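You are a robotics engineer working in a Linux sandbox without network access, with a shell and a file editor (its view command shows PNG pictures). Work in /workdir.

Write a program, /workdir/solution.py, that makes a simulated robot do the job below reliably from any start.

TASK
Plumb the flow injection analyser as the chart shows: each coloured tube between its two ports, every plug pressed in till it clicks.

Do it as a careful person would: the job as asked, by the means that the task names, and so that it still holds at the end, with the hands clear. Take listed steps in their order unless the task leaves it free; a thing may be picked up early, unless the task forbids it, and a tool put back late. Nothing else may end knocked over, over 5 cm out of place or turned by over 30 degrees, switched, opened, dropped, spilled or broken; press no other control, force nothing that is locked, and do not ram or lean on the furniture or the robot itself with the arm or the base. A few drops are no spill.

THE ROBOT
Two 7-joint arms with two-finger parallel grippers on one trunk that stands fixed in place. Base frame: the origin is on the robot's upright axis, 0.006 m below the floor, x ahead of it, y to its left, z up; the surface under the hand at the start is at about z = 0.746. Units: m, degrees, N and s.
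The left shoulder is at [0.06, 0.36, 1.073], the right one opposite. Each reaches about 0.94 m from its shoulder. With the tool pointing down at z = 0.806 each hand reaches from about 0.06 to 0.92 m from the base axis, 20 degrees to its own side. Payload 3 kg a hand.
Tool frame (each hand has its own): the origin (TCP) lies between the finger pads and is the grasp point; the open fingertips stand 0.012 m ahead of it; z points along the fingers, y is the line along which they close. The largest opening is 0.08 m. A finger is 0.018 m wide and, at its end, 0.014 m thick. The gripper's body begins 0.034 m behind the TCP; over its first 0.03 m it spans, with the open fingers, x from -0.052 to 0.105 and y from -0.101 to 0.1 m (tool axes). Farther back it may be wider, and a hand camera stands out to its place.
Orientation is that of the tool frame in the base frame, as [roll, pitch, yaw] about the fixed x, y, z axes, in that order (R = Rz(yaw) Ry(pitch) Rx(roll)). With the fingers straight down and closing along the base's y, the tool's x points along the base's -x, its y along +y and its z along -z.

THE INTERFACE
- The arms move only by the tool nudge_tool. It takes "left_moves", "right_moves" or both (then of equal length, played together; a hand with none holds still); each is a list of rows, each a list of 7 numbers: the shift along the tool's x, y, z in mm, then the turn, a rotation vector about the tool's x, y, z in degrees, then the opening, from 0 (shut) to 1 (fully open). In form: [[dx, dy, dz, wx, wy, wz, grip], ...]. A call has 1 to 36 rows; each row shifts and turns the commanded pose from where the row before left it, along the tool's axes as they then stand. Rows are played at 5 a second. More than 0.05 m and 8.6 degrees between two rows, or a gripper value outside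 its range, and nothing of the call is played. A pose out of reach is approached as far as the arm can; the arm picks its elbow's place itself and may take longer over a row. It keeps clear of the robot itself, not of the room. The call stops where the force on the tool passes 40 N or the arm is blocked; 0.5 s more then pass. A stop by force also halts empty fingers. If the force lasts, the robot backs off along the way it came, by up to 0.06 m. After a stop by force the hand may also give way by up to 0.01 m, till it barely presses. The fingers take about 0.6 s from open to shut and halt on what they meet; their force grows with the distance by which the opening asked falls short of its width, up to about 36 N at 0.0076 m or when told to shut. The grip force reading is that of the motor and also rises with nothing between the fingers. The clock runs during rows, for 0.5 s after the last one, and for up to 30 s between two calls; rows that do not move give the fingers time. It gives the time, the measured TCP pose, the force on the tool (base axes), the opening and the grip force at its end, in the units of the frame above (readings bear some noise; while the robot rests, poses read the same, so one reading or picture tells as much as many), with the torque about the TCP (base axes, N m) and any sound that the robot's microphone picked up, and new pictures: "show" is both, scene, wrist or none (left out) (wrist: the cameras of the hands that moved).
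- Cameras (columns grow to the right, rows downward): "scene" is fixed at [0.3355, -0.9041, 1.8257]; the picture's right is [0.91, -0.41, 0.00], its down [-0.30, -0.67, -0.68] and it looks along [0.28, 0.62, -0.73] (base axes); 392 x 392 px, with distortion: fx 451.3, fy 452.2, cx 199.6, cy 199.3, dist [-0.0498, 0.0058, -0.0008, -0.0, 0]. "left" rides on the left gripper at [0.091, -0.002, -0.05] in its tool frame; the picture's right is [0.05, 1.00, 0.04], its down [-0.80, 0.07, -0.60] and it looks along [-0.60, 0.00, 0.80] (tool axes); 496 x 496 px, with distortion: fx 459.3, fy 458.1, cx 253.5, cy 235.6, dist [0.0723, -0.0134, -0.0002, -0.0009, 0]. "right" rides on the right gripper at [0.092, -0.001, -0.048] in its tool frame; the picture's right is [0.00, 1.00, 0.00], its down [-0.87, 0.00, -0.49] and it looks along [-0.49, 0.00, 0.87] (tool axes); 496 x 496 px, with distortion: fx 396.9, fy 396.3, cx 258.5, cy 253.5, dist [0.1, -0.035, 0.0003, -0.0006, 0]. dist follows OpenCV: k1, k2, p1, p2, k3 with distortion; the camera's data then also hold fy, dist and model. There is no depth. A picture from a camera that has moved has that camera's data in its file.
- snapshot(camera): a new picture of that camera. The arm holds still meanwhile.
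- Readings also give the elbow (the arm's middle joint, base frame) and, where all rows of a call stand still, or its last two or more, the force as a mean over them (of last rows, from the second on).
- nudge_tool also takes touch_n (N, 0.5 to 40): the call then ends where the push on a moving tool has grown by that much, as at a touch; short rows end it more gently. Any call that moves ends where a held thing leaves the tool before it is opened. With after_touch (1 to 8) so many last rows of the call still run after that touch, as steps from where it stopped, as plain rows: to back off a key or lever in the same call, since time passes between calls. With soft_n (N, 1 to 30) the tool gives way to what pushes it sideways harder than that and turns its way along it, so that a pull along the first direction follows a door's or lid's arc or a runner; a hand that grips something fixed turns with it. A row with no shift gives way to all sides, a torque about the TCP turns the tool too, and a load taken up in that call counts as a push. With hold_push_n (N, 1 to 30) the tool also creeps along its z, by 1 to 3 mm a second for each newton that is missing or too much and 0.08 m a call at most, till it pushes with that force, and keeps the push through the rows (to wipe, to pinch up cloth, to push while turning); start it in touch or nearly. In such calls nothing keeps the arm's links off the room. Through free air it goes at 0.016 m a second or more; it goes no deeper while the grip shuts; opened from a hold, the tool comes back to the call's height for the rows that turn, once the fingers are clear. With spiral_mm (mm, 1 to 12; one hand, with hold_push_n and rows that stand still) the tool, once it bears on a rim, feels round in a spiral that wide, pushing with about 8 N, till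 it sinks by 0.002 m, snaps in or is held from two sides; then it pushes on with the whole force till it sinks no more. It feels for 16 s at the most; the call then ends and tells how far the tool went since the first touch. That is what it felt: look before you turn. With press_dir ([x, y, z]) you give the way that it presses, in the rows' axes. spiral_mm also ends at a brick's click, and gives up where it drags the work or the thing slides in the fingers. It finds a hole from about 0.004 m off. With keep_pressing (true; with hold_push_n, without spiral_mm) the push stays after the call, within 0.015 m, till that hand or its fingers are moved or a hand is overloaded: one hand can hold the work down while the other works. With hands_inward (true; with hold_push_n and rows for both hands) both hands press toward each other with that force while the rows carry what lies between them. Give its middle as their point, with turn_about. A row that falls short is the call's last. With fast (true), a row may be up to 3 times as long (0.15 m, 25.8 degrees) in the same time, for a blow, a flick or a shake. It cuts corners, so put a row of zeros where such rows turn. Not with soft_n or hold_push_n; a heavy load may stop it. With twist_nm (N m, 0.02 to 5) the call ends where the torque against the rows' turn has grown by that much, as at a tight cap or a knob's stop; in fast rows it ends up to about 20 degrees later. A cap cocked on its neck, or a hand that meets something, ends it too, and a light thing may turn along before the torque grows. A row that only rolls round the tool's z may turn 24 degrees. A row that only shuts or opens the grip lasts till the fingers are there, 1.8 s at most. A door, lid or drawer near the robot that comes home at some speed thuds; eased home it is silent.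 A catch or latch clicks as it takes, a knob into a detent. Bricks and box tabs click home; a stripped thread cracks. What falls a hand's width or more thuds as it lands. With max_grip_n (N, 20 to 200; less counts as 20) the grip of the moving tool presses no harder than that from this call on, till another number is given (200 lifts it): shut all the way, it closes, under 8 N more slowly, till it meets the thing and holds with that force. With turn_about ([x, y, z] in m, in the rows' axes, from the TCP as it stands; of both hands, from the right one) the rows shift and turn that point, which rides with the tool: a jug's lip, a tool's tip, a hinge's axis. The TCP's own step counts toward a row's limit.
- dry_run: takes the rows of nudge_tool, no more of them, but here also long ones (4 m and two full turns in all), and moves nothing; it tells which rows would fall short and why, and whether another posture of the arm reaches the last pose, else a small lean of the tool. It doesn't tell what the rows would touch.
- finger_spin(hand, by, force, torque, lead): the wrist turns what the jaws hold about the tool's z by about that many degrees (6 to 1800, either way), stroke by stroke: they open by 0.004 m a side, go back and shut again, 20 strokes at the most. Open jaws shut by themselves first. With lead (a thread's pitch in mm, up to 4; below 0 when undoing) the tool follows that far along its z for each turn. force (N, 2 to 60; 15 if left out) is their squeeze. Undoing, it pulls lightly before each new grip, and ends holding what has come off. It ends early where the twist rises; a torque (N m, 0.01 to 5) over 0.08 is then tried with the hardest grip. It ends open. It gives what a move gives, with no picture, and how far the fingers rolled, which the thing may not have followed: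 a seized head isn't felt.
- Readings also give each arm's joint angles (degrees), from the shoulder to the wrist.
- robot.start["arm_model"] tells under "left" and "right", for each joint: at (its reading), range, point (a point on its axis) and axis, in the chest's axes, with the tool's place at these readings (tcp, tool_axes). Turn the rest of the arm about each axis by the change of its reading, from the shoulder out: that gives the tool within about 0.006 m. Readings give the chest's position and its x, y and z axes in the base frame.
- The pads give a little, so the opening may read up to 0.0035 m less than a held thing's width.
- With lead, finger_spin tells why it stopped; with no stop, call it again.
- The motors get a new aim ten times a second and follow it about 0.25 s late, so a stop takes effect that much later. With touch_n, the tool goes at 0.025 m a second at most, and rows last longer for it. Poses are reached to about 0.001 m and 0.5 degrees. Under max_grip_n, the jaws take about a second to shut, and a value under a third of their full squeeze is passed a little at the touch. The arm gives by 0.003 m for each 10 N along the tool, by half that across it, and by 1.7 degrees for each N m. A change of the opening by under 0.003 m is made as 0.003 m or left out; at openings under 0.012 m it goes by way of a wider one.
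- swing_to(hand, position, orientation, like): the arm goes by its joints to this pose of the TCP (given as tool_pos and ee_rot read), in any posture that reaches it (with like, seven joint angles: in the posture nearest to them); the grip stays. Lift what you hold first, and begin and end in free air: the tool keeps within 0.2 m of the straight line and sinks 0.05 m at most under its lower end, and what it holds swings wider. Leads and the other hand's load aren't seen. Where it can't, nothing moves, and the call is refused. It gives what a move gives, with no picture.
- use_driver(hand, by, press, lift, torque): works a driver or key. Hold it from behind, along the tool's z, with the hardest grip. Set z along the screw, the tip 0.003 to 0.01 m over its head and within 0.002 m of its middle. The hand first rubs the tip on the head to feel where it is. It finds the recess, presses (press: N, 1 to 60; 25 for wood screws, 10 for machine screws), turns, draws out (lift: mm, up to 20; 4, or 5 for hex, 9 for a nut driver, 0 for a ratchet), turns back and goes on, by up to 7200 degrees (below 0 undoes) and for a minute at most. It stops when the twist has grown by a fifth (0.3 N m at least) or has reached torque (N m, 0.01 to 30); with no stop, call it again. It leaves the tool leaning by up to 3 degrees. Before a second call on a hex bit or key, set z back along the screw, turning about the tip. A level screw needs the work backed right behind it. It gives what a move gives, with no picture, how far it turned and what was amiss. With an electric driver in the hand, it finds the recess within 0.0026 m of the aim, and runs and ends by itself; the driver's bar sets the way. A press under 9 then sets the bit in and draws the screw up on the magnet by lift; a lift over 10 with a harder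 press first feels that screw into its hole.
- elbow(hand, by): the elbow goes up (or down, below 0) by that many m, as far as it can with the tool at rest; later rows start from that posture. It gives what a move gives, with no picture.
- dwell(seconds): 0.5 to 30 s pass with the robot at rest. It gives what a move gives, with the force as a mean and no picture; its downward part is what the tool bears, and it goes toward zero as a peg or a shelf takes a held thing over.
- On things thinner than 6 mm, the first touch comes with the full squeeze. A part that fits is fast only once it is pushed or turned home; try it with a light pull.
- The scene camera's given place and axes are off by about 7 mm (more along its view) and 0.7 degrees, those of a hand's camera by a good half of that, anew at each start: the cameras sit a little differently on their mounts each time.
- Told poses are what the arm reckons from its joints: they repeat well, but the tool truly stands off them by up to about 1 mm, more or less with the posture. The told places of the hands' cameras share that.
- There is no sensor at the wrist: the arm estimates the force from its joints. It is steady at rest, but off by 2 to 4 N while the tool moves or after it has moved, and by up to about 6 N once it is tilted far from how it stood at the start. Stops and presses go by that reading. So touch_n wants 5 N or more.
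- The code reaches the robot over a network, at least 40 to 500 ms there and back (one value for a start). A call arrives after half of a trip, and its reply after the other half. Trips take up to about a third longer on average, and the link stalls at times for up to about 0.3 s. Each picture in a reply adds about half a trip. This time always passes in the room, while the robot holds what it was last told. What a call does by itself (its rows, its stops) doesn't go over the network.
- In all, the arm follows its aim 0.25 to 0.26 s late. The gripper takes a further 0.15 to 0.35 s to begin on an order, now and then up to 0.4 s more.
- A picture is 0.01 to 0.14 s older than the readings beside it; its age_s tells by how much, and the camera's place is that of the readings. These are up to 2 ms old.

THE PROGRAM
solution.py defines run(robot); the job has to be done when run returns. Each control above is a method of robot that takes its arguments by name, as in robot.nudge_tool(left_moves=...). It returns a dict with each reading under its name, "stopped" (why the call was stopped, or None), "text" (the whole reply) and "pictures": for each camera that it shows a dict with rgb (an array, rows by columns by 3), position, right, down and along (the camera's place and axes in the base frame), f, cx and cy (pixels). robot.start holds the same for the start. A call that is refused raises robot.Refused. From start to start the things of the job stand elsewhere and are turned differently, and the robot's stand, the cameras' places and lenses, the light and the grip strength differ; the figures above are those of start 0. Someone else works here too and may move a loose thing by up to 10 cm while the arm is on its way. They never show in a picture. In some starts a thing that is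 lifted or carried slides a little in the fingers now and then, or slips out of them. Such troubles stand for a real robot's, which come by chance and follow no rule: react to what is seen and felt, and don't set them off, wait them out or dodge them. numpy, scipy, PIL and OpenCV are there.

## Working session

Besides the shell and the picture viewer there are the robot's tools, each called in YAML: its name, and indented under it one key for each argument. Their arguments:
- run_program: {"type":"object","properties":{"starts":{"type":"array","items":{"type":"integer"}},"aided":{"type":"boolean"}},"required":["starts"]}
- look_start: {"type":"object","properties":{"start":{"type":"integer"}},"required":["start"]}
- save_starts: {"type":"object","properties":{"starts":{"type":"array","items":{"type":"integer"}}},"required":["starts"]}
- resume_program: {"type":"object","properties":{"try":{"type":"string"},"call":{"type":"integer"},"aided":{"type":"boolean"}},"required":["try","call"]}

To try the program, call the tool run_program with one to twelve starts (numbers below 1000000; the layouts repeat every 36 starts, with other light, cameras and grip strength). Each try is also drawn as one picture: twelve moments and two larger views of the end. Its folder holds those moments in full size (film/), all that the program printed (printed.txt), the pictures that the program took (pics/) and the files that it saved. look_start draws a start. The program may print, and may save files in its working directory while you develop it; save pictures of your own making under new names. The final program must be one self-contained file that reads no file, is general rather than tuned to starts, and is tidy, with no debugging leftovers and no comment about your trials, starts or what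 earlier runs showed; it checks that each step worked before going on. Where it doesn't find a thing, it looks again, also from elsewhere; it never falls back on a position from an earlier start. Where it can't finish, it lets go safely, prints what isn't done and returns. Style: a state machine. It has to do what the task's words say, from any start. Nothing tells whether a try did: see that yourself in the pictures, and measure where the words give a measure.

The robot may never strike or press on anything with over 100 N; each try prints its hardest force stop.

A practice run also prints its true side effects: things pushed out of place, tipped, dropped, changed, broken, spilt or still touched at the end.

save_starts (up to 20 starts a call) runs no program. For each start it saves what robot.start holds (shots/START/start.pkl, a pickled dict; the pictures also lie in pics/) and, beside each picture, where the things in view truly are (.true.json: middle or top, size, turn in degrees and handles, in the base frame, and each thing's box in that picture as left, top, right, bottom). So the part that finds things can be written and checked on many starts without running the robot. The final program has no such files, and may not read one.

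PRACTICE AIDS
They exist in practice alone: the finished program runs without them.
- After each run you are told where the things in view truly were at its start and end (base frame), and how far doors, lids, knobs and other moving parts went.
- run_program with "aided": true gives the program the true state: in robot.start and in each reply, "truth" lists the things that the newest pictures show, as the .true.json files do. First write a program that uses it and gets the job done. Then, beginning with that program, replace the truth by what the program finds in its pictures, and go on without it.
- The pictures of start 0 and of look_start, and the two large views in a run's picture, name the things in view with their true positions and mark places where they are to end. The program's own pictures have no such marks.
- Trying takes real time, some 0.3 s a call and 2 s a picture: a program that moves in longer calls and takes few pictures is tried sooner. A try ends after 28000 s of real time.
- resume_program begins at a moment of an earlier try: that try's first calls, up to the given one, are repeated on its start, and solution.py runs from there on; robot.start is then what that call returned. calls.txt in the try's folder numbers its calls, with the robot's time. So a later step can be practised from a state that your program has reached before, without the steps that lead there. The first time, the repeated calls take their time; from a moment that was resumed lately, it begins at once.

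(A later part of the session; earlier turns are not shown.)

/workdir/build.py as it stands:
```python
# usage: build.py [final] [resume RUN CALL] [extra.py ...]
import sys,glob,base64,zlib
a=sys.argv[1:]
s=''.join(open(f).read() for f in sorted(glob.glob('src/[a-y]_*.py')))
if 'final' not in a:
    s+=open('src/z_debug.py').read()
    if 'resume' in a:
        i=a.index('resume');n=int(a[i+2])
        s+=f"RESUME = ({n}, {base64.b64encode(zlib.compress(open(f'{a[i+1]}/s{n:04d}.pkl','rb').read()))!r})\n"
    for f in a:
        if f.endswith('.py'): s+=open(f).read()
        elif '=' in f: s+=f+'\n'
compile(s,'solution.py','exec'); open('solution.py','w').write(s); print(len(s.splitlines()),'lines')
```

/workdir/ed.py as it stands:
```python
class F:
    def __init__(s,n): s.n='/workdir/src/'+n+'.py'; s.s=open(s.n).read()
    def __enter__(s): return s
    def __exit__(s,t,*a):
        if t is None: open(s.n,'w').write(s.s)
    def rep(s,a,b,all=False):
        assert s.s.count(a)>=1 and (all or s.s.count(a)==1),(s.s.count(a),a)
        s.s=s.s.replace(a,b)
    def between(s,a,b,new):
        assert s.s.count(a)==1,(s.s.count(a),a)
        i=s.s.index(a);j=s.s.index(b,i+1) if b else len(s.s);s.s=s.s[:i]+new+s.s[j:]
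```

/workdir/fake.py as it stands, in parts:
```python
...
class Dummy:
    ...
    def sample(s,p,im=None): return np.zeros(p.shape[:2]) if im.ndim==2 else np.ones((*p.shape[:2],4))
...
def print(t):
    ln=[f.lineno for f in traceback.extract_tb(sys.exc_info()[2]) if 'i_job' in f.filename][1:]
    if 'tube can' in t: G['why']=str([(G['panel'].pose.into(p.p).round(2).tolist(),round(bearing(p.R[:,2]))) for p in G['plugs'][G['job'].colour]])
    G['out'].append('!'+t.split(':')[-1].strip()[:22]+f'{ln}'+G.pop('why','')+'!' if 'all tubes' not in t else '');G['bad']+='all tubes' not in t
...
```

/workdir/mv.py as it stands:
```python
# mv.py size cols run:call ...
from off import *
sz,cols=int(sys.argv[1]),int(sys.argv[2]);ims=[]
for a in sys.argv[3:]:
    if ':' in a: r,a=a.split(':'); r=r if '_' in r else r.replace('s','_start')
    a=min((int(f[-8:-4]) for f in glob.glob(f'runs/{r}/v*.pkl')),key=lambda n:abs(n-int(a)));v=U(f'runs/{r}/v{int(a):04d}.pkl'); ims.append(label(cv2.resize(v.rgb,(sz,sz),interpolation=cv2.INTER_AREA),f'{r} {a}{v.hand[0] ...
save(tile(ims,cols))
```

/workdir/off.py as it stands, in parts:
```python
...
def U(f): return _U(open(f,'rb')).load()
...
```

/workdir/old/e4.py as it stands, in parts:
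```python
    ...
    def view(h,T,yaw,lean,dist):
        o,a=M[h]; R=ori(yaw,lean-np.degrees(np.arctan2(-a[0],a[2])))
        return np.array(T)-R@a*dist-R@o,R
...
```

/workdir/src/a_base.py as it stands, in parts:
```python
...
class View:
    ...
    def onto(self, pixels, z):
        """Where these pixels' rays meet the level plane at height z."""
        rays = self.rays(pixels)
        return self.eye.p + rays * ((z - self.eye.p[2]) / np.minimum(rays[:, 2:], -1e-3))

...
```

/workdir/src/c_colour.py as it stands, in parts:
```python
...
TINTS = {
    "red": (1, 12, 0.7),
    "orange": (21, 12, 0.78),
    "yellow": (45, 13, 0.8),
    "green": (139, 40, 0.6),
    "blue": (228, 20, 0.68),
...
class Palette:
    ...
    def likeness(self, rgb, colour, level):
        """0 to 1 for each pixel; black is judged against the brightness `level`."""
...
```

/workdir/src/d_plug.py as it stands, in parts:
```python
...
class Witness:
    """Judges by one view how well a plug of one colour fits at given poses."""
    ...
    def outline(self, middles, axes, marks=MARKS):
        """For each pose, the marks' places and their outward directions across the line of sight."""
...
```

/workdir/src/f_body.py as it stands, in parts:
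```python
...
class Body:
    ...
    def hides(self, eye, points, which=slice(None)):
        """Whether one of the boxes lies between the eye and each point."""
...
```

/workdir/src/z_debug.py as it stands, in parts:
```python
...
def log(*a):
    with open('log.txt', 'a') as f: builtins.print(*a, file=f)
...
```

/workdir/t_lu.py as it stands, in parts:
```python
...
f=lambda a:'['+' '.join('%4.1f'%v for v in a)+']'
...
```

```bash
cd /workdir && python t_lu.py '020*' '023*' | tail -22 | cut -c1-190
cat > /tmp/e.py <<'EOF'
from ed import F
with F('d_plug') as f:
    f.rep('''        self.image = np.dstack([like, np.log(rgb + 12.0)])
''','''        self.image = np.dstack([like, np.log(rgb + 12.0)])
        if self.black:
            self.other_tubes = ndimage.maximum_filter(np.max([palette.likeness(rgb, tint, 0) for tint in TINTS], 0), 7)
''')
    f.rep('''        """Which marks can be judged: those in the picture and neither behind a hand nor behind the plug."""
''','''        """Which marks can be judged: those in the picture and neither behind a hand nor behind the plug.

        A black plug shows by its edges alone, so those of the pads and of other tubes must not count for it.
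        """
''')
    f.rep('''        for body in self.view.bodies:
            seen &= ~body.hides(eye, places - 0.001 * outward)
''','''        if self.black:
            seen &= self.view.sample(places[None], self.other_tubes)[0] < 0.6
        for body in self.view.bodies:
            seen &= ~body.hides(eye, places - 0.001 * outward)
''')
EOF
PYTHONPATH=. python /tmp/e.py; echo AFTER; python t_lu.py '020*' '023*' | tail -22 | cut -c1-190; python mv.py 400 3 023s48:28 759 766
```

```text
020s0:89   rec [ 1.1 -0.4  0.6  6.4 -1.2] rough [ 0.8 -0.5  0.5  4.6 -0.9] new [ 1.1 -0.4  0.6  6.1 -1.2] 0.62 [0.79 0.5 ]
020s23:95  rec [ 4.7  0.1  0.1  6.2  0.3] rough [ 4.3  0.0  0.1  5.0  0.8] new [ 4.9  0.1  0.1  6.8  0.4] 0.59 [0.74 0.43]
020s3:85   rec [-1.8 -0.7  0.1 -3.5 -0.9] rough [-0.9 -0.4  0.2  0.1 -0.8] new [-1.0 -0.5  0.2 -0.4 -0.7] 0.6 [0.62 0.59]
020s3:88   rec [-0.5 -0.4  0.8  2.7 -0.5] rough [ 0.6 -0.2  0.7  8.0 -0.3] new [ 0.4 -0.2  0.7  6.0  0.2] 0.45 [0.67 0.21]
023s42:89  rec [-0.1 -0.7  0.4 -0.3 -1.1] rough [ 0.3 -0.4  0.5  2.9  0.2] new [ 0.5 -0.3  0.4  1.4 -0.2] 0.67 [0.7  0.66]
023s43:73  rec [ 3.6  0.2 -4.0 -1.1  0.6] rough [ 3.7  0.1 -4.1 -0.1  0.4] new [-0.1  0.4 -0.5 -0.9  0.3] 0.62 [0.78 0.54]
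023s43:77  rec [-0.0 -0.1  0.6  1.5  0.2] rough [-2.1 -0.3 -0.2 -8.0 -0.0] new [-0.6 -0.6 -0.2 -4.3 -1.6] 0.44 [0.72 0.1 ]
023s44:78  rec [ 6.0  0.5 -3.8  0.4 -0.3] rough [ 1.1  0.1  0.2  2.8  0.0] new [ 1.6  0.3 -0.1  1.6  0.4] 0.53 [0.93 0.2 ]
023s44:80  rec [ 3.3  0.1 -4.2 10.0 -0.3] rough [ 4.5  0.2 -5.0 13.2 -0.2] new [ 3.4  0.1 -4.3 10.2 -0.2] 0.42 [0.9  0.15]
023s46:86  rec [ 2.2 -0.1  0.5  8.0 -0.0] rough [ 2.6 -0.1  0.3  9.1 -0.1] new [ 2.3 -0.1  0.5  8.0  0.1] 0.56 [0.8  0.35]
023s46:87  rec [ 2.6  1.3  0.5  8.4 -0.6] rough [ 2.7  1.3  0.2  9.9 -0.6] new [ 2.6  1.3  0.5  8.5 -0.6] 0.62 [0.86 0.39]
56 new-rec 50/90 [[0.03, 0.01, 0.01, 0.08, 0.06], [0.46, 0.11, 0.11, 0.45, 0.26]] new-guess [[0.81, 0.35, 0.39, 1.29, 0.33], [2.41, 0.94, 1.22, 5.17, 0.75]]
AFTER
020s0:89   rec [ 1.1 -0.4  0.6  6.4 -1.2] rough [-0.6 -0.2 -0.1 -2.2 -0.2] new [-0.2 -0.4  0.1 -0.9 -0.7] 0.65 [0.7  0.49]
020s0:90   rec [ 0.2 -0.6  0.0  3.1 -3.8] rough [-3.2 -0.0  0.5 -8.9  1.0] new [-3.9  0.4  0.8 -10.4  2.0] 0.71 [0.6  0.66]
020s1:85   rec [ 1.2 -1.1  1.3  6.6  0.8] rough [ 1.2 -1.2  1.2  7.9  0.7] new [ 1.2 -1.1  1.3  6.6  0.8] 0.72 [0.8  0.69]
020s19:90  rec [ 3.1  1.8  0.8  7.6  1.3] rough [ 3.1  1.6  0.7  7.4  0.8] new [ 3.2  1.8  0.8  7.9  1.5] 0.71 [0.82 0.64]
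020s2:81   rec [ 1.4  0.2  0.2  2.3  0.0] rough [ 0.9  0.0  0.4  1.9 -0.2] new [ 0.7  0.3  0.8  1.3  0.6] 0.49 [0.74 0.17]
020s22:90  rec [ 0.8  0.1  1.5  5.5  0.1] rough [-0.1  0.0  0.9 -0.9  0.5] new [ 0.6  0.1  1.5  4.3  0.2] 0.58 [0.72 0.43]
020s3:85   rec [-1.8 -0.7  0.1 -3.5 -0.9] rough [-2.0 -0.5  0.1 -3.8 -0.9] new [ 9.0  0.3 -2.2 29.5  3.4] 0.75 [0.76 0.78]
020s3:88   rec [-0.4 -0.4 -0.5 -0.3 -0.5] rough [ 0.5 -0.3 -0.5  3.7 -0.6] new [ 0.6 -0.2 -0.6  3.0  0.1] 0.47 [0.66 0.25]
023s42:89  rec [-0.1 -0.7  0.4 -0.1 -1.1] rough [ 0.3 -0.4  0.5  3.4  0.3] new [ 0.4 -0.3  0.4  1.7  0.2] 0.67 [0.7  0.66]
023s43:73  rec [ 3.6  0.2 -4.0 -1.1  0.6] rough [-3.3  0.1 -1.4 -13.9 -0.6] new [-0.3  0.1 -0.6 -2.2 -0.1] 0.65 [0.91 0.54]
023s43:77  rec [-0.0 -0.1  0.7  1.6  0.2] rough [-2.3 -0.5 -0.3 -9.1 -0.9] new [-0.8 -0.9 -0.6 -6.7 -2.2] 0.74 [0.76 0.38]
023s44:77  rec [ 3.7  0.7 -2.2  1.0 -0.1] rough [ 2.4  0.6 -1.2  2.6  0.1] new [ 2.2  0.7 -1.0  1.6  0.3] 0.78 [0.91 0.3 ]
023s44:78  rec [ 6.0  0.5 -3.8  0.4 -0.3] rough [ 2.9  0.3 -1.3  2.5 -0.1] new [ 2.8  0.3 -1.1  1.3  0.4] 0.68 [0.93 0.26]
023s44:80  rec [ 3.3  0.1 -4.2 10.0 -0.3] rough [ 5.4  0.2 -5.9 10.6 -0.4] new [ 4.9  0.2 -5.6  9.2 -0.3] 0.41 [0.9  0.02]
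023s44:83  rec [ 4.3 -0.4 -0.4  9.5  0.1] rough [ 3.7 -1.0 -0.0  9.6 -1.5] new [ 4.2 -0.5 -0.4  9.3  0.0] 0.68 [0.84 0.52]
023s46:86  rec [ 2.2 -0.1  0.5  7.9 -0.0] rough [ 2.6 -0.1  0.4  9.1  0.0] new [ 2.2 -0.1  0.5  7.9  0.0] 0.56 [0.8  0.35]
023s46:87  rec [ 2.6  1.3  0.5  8.3 -0.6] rough [ 2.7  1.1  0.4 10.1 -1.4] new [ 2.6  1.2  0.5  8.1 -1.1] 0.62 [0.88 0.35]
023s47:84  rec [ 3.1 -0.1 -2.1  0.9  0.2] rough [-0.1 -0.1  0.5  1.1  0.2] new [ 0.5 -0.1  0.1  1.4  0.2] 0.85 [0.87 0.86]
023s47:85  rec [ 1.3  0.2 -0.5  1.1  0.3] rough [ 0.5  0.2  0.2  1.2  0.1] new [ 0.7  0.2  0.0  1.1  0.3] 0.87 [0.9  0.76]
56 new-rec 50/90 [[0.04, 0.01, 0.02, 0.13, 0.07], [1.57, 0.11, 1.26, 1.51, 0.64]] new-guess [[0.8, 0.33, 0.56, 1.57, 0.32], [2.67, 0.98, 1.35, 7.92, 0.83]]
```

View /workdir/v/a.png

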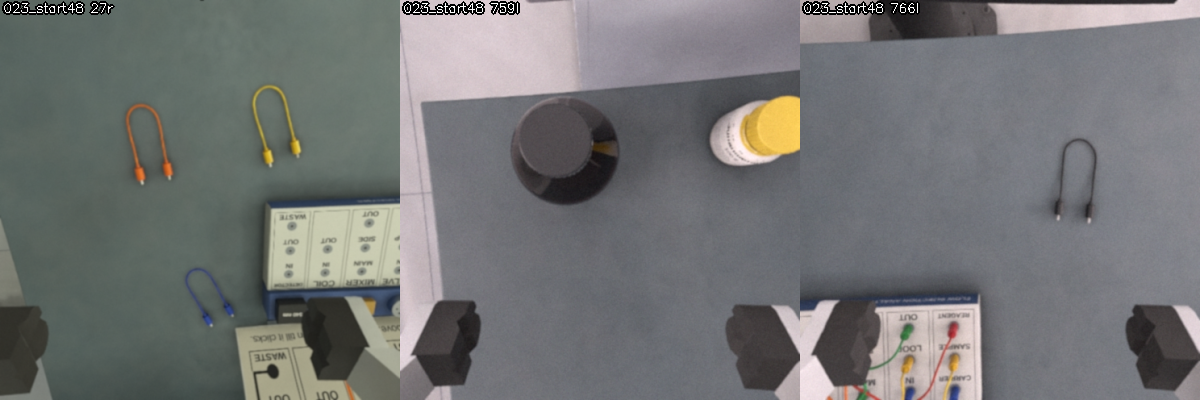

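```bash
cd /workdir && cp old/src_023/d_plug.py src/d_plug.py && cat > /tmp/x.py <<'EOF'
_init,_judge,_edges=Witness.__init__,Witness.judge,Witness.edges
NEU=float(os.environ['NEU']);DIL=int(os.environ['DIL'])
def init(self,view,palette,colour,scale):
    _init(self,view,palette,colour,scale)
    self.other=ndimage.maximum_filter(np.max([palette.likeness(self.rgb,t,0) for t in TINTS],0),DIL)
def judge(self,m,a,blur):
    return np.where(self.view.sample(self.outline(m,a)[0],self.other)>.6,NEU,_judge(self,m,a,blur))
def edges(self,plug,reach):
    p,n,w=_edges(self,plug,reach); q=np.clip(p.round().astype(int),0,495)
    return p,n,w*(self.other[q[:,1],q[:,0]]<.6)
Witness.__init__,Witness.judge,Witness.edges=init,judge,edges
EOF
for v in "0.35 3" "0.5 5"; do set -- $v; echo $v; NEU=$1 DIL=$2 X="exec(open('/tmp/x.py').read())" python t_lu.py '020*' '023*' | tail -22 | sed 's/rough \[[^]]*\]//' | cut -c1-190; done
python - <<'EOF'
from off import *
d,_=U('runs/023_start48/s0759.pkl'); rig=d['rig']; print(d['decoys'], rig.floor)
b=rig.room['left'].boxes; print(b[:,0,:2].round(2).tolist())
v=U('runs/023_start48/v0759.pkl'); print(v.onto(np.array([[165,152],[165,203]])*496/400,rig.floor+.03))
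EOF
```

```text
0.35 3
020s0:89   rec [ 1.1 -0.4  0.6  6.4 -1.2]  new [-0.2 -0.3  0.1 -0.9 -0.4] 0.59 [0.77 0.49]
020s0:90   rec [ 0.2 -0.6  0.0  3.1 -3.8]  new [ 1.9 -0.6  0.1  7.2 -2.1] 0.63 [0.7  0.59]
020s15:81  rec [ 1.0  1.2 -0.6  1.4  0.9]  new [ 4.5  1.6 -1.0 13.2  2.3] 0.71 [0.81 0.55]
020s23:95  rec [ 4.8  0.1  0.0  6.3  0.3]  new [ 4.6  0.1  0.1  6.1  0.6] 0.58 [0.73 0.42]
020s3:85   rec [-1.8 -0.7  0.1 -3.5 -0.9]  new [ 0.4 -0.4 -0.2  3.0 -0.4] 0.63 [0.66 0.62]
023s42:89  rec [ 0.1 -0.7  0.2 -0.3 -1.1]  new [ 0.6 -0.3  0.2  1.5  0.0] 0.67 [0.7  0.66]
023s43:73  rec [ 3.6  0.2 -4.0 -1.1  0.6]  new [-0.0  0.4 -0.5 -0.7  0.3] 0.6 [0.76 0.54]
023s43:77  rec [-0.0 -0.1  0.6  1.5  0.2]  new [-1.5  0.6  0.7 -4.3  3.3] 0.67 [0.91 0.5 ]
023s44:78  rec [ 6.0  0.5 -3.8  0.4 -0.3]  new [ 2.8  0.4 -1.1  1.3  0.4] 0.59 [0.93 0.33]
023s44:80  rec [ 3.3  0.1 -4.2 10.0 -0.3]  new [ 4.2  0.1 -4.9  9.9 -0.4] 0.44 [0.9 0.2]
023s44:83  rec [ 4.2 -0.4 -0.4  9.3  0.1]  new [ 4.2 -0.4 -0.4  9.2  0.1] 0.67 [0.85 0.5 ]
023s46:86  rec [ 2.2 -0.1  0.4  7.5 -0.0]  new [ 2.3 -0.1  0.4  7.4  0.0] 0.57 [0.81 0.35]
023s46:87  rec [ 2.6  1.3  0.4  7.9 -0.6]  new [ 2.6  1.3  0.3  7.7 -0.8] 0.64 [0.89 0.39]
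023s47:84  rec [ 3.1 -0.1 -2.1  0.9  0.2]  new [ 0.4 -0.1  0.1  1.3  0.3] 0.74 [0.87 0.68]
023s48:88  rec [ 2.4  0.8  1.2  4.5  0.1]  new [ 2.4  0.8  1.2  4.4  0.1] 0.56 [0.83 0.28]
56 new-rec 50/90 [[0.03, 0.02, 0.02, 0.11, 0.09], [1.58, 0.17, 0.35, 1.3, 0.79]] new-guess [[0.78, 0.35, 0.42, 1.48, 0.36], [2.69, 1.03, 1.17, 6.66, 0.76]]
0.5 5
020s0:89   rec [ 1.1 -0.4  0.6  6.4 -1.2]  new [-0.2 -0.3  0.1 -1.0 -0.3] 0.63 [0.82 0.52]
020s0:90   rec [ 0.2 -0.6  0.0  3.1 -3.8]  new [-4.7  1.2  0.7 -11.7  2.4] 0.6 [0.69 0.65]
020s15:81  rec [ 1.0  1.2 -0.7  1.4  0.9]  new [ 4.6  1.6 -1.0 13.2  2.3] 0.75 [0.82 0.65]
020s17:82  rec [ 3.0  0.1 -0.2  7.9  0.1]  new [ 3.0  0.1 -0.2  7.9  0.2] 0.65 [0.79 0.49]
020s19:87  rec [-0.0  0.4 -0.3  1.9  0.3]  new [-0.8  0.4  0.4  1.9  0.4] 0.69 [0.95 0.48]
020s2:81   rec [ 1.5  0.2  0.0  2.4  0.0]  new [ 0.9  0.3  0.6  1.2  0.7] 0.48 [0.74 0.17]
020s23:95  rec [ 4.8  0.1 -0.0  6.4  0.3]  new [ 4.7  0.1  0.0  6.3  0.2] 0.58 [0.73 0.43]
020s3:85   rec [-1.8 -0.7  0.1 -3.5 -0.9]  new [-1.0 -0.5  0.2 -0.7 -1.2] 0.61 [0.64 0.6 ]
020s3:88   rec [-0.3 -0.4 -0.4  0.1 -0.5]  new [ 0.7 -0.2 -0.5  3.3  0.1] 0.45 [0.67 0.21]
023s42:89  rec [-0.1 -0.7  0.4 -0.3 -1.1]  new [ 0.4 -0.3  0.4  1.5  0.1] 0.67 [0.69 0.66]
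023s43:73  rec [ 3.6  0.2 -4.0 -1.1  0.6]  new [-0.1  0.5 -0.5 -0.8  1.0] 0.59 [0.79 0.56]
023s43:77  rec [-0.0 -0.1  0.7  1.5  0.2]  new [-1.0 -1.0 -0.2 -6.2 -3.3] 0.66 [0.9  0.64]
023s44:78  rec [ 6.0  0.5 -3.8  0.4 -0.3]  new [ 2.8  0.4 -1.1  1.2  0.4] 0.63 [0.93 0.41]
023s44:80  rec [ 3.3  0.1 -4.2 10.0 -0.3]  new [ 3.5  0.2 -4.4 10.2 -0.1] 0.45 [0.9  0.24]
023s44:83  rec [ 4.3 -0.4 -0.4  9.3  0.1]  new [ 4.3 -0.4 -0.4  9.3  0.1] 0.67 [0.84 0.5 ]
023s46:86  rec [ 2.3 -0.1  0.4  7.8 -0.0]  new [ 2.3 -0.1  0.4  7.8  0.1] 0.56 [0.8  0.35]
023s46:87  rec [ 2.6  1.3  0.4  8.2 -0.6]  new [ 2.6  1.2  0.4  8.1 -0.8] 0.64 [0.89 0.39]
023s47:84  rec [ 3.1 -0.1 -2.1  0.9  0.2]  new [ 0.4 -0.1  0.1  1.3  0.2] 0.74 [0.87 0.67]
023s47:85  rec [ 1.3  0.2 -0.5  1.1  0.3]  new [ 0.7  0.2  0.1  1.2  0.3] 0.79 [0.9  0.72]
023s48:88  rec [ 2.7  0.8  1.2  5.4  0.1]  new [ 2.7  0.7  1.2  5.5 -0.3] 0.56 [0.83 0.28]
56 new-rec 50/90 [[0.03, 0.02, 0.02, 0.08, 0.1], [1.14, 0.17, 0.59, 2.28, 0.72]] new-guess [[0.86, 0.35, 0.47, 1.41, 0.34], [3.07, 1.13, 1.19, 7.84, 0.91]]
[array([0.9538, 0.4953, 0.7518])] 0.7445050113225083
[[1.06, 0.23], [1.06, 0.25], [1.05, 0.27], [1.01, 0.29], [0.98, 0.31], [0.98, 0.33], [0.98, 0.35], [1.0, 0.37], [1.05, 0.39], [1.05, 0.41], [1.04, 0.43], [0.98, 0.45], [0.96, 0.47], [0.95, 0.49], [0.95, 0.51], [0.96, 0.53], [0.98, 0.55], [1.03, 0.57], [1.03, 0.59], [1.03, 0.61], [0.84, 0.63], [0.88, 0.65]]
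[[0.9983 0.5216 0.7745]
 [0.9506 0.5219 0.7745]]
```

```bash
cd /workdir && diff -r src old/src_023 && echo same; cat > /tmp/e.py <<'EOF'
from ed import F
with F('i_job') as f:
    f.rep('''        except Setback as setback:
            print(''','''        except (Setback, ValueError) as setback:  # the latter from a fit that has nothing to go by
            print(''')
EOF
PYTHONPATH=. python /tmp/e.py; python build.py final; awk 'length>120{print FILENAME": "FNR}' solution.py; python -m pyflakes solution.py 2>&1 | head; grep -n -i "truth\|debug\|open(\|pickle\|start [0-9]\|trial\|TODO\|runs/" solution.py; grep -n "print(" solution.py; python - <<'EOF'
import ast,re,collections
s=open('solution.py').read(); t=ast.parse(s); c=collections.Counter(re.findall(r'[A-Za-z_]\w*',s))
names=[n.name for n in ast.walk(t) if isinstance(n,(ast.FunctionDef,ast.ClassDef))]+[x.id for n in t.body if isinstance(n,ast.Assign) for x in ast.walk(n.targets[0]) if isinstance(x,ast.Name)]+[(a.asname or a.name) for n in t.body if isinstance(n,(ast.Import,ast.ImportFrom)) for a in n.names]
print('unused:',[n for n in names if c[n]<2])
EOF
grep -n "#" solution.py | grep -v -- "-----" | cut -c1-170; cp -r src old/src_024; cp solution.py old/solution_024.py
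```

```text
same
2066 lines
python3.13: No module named pyflakes
1334:            print(f"{self.colour or 'analyser'}, {name}: {setback}")
1539:            print(f"{self.colour}: its ports are out of reach")
2062:        print("not plumbed: " + ", ".join(missing) if missing else "all tubes are plumbed")
unused: []
171:# Ports as (column, row): PUMP is column 0, and row 0 is at the back.
327:# Hue, how far the hue may stray, and saturation, under white light.
415:# A plug's frame sits in the middle of its body, with z toward the tip.
420:SURE = 0.42  # the score from which a fit is believed
421:UNSEEN = 0.25  # the score of a mark that a fit has moved out of sight
708:UPRIGHT_ELBOW = 8.0  # the third joint's angle in the posture that all plans assume
851:        [(-24, -105, -100), (24, 105, -34)],  # palm
852:        [(-55, -19, -90), (-24, 19, -47)],  # cable box
853:        np.add(camera_mm, [(-21, -21, -44), (22, 21, 3)]),  # camera
854:        [(20, -9, -103), (80, 9, -64)],  # its bracket
855:        [(-32, -100, -162), (32, 100, -113)],  # grip on the wrist
884:FAST, STEADY, SLOW, CREEP = 0.04, 0.018, 0.008, 0.001  # metres a row
885:SHUT, AJAR, WIDE = 0.0, 0.021, 0.03  # openings round a plug
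887:DRIFT = np.radians(12)  # how far a joint may stray from the planned posture
889:# Where the hands are, and how their arms stand there.
997:        # Speeding up over four rows, one period of a hanging tube, leaves it without swing.
1163:# A grip is the tool's pose in the plug's frame. Its slant tips the tool toward its camera.
1168:SPREAD_APART = 12.0  # the helper's slant over the fitter's, which keeps the two hands apart
1169:RUN_UP = 0.13  # how far behind an offered plug the fitter begins
1170:TUBE_LENGTH = 0.215  # how far a plug hangs under the hand that holds the other
1171:TETHER = 0.15  # how far apart a tube's plugs may be carried
1209:        self.clearing = np.array([ahead, 0.0, panel.table + 0.38])  # free air in front of the analyser
1296:IN_FINGERS = ((0.002, 0.0006, 0.002, 6, 1.5), (0.0035, 0.001, 0.0045, 20, 2.5))  # as gripped, and if it has slid
1297:ON_TABLE = ((0.0015, 0.002, 0.002, 6, 6), (0.007, 0.004, 0.004, 25, 8))  # lying flat, and if it is propped up
1298:HOVER = 0.012  # the tip's height over the port while it is looked at
1300:TIME_LIMIT = 6000.0  # seconds, after which no further tube is begun
1301:LIGHT_PUSH, CATCH_PUSH, FULL_PUSH = 11.0, 17.0, 31.0  # newtons
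1302:DEEP = 0.005  # a tip this far in has passed its port's catch
1303:OUTWARD_GIVE = 0.29  # an arm that is pushed up also gives away from its shoulder, by this share
1305:# Ways out of a tube's loop: the pull allowed, the fitter's step along its x and y, and the helper's swing.
1333:        except (Setback, ValueError) as setback:  # the latter from a fit that has nothing to go by
1804:        # Coming in from above, the palm lays the tube down on the side away from the camera.
```

```bash
cd /workdir && wc -l solution.py && cmp solution.py old/solution_024.py && echo same && python -c "import solution; print('ok')" && ls runs | tail -15
```

```text
2066 solution.py
same
ok
020_start3
021_start19
022_start19
023_start40
023_start41
023_start42
023_start43
023_start44
023_start45
023_start46
023_start47
023_start48
023_start49
023_start50
023_start52
```

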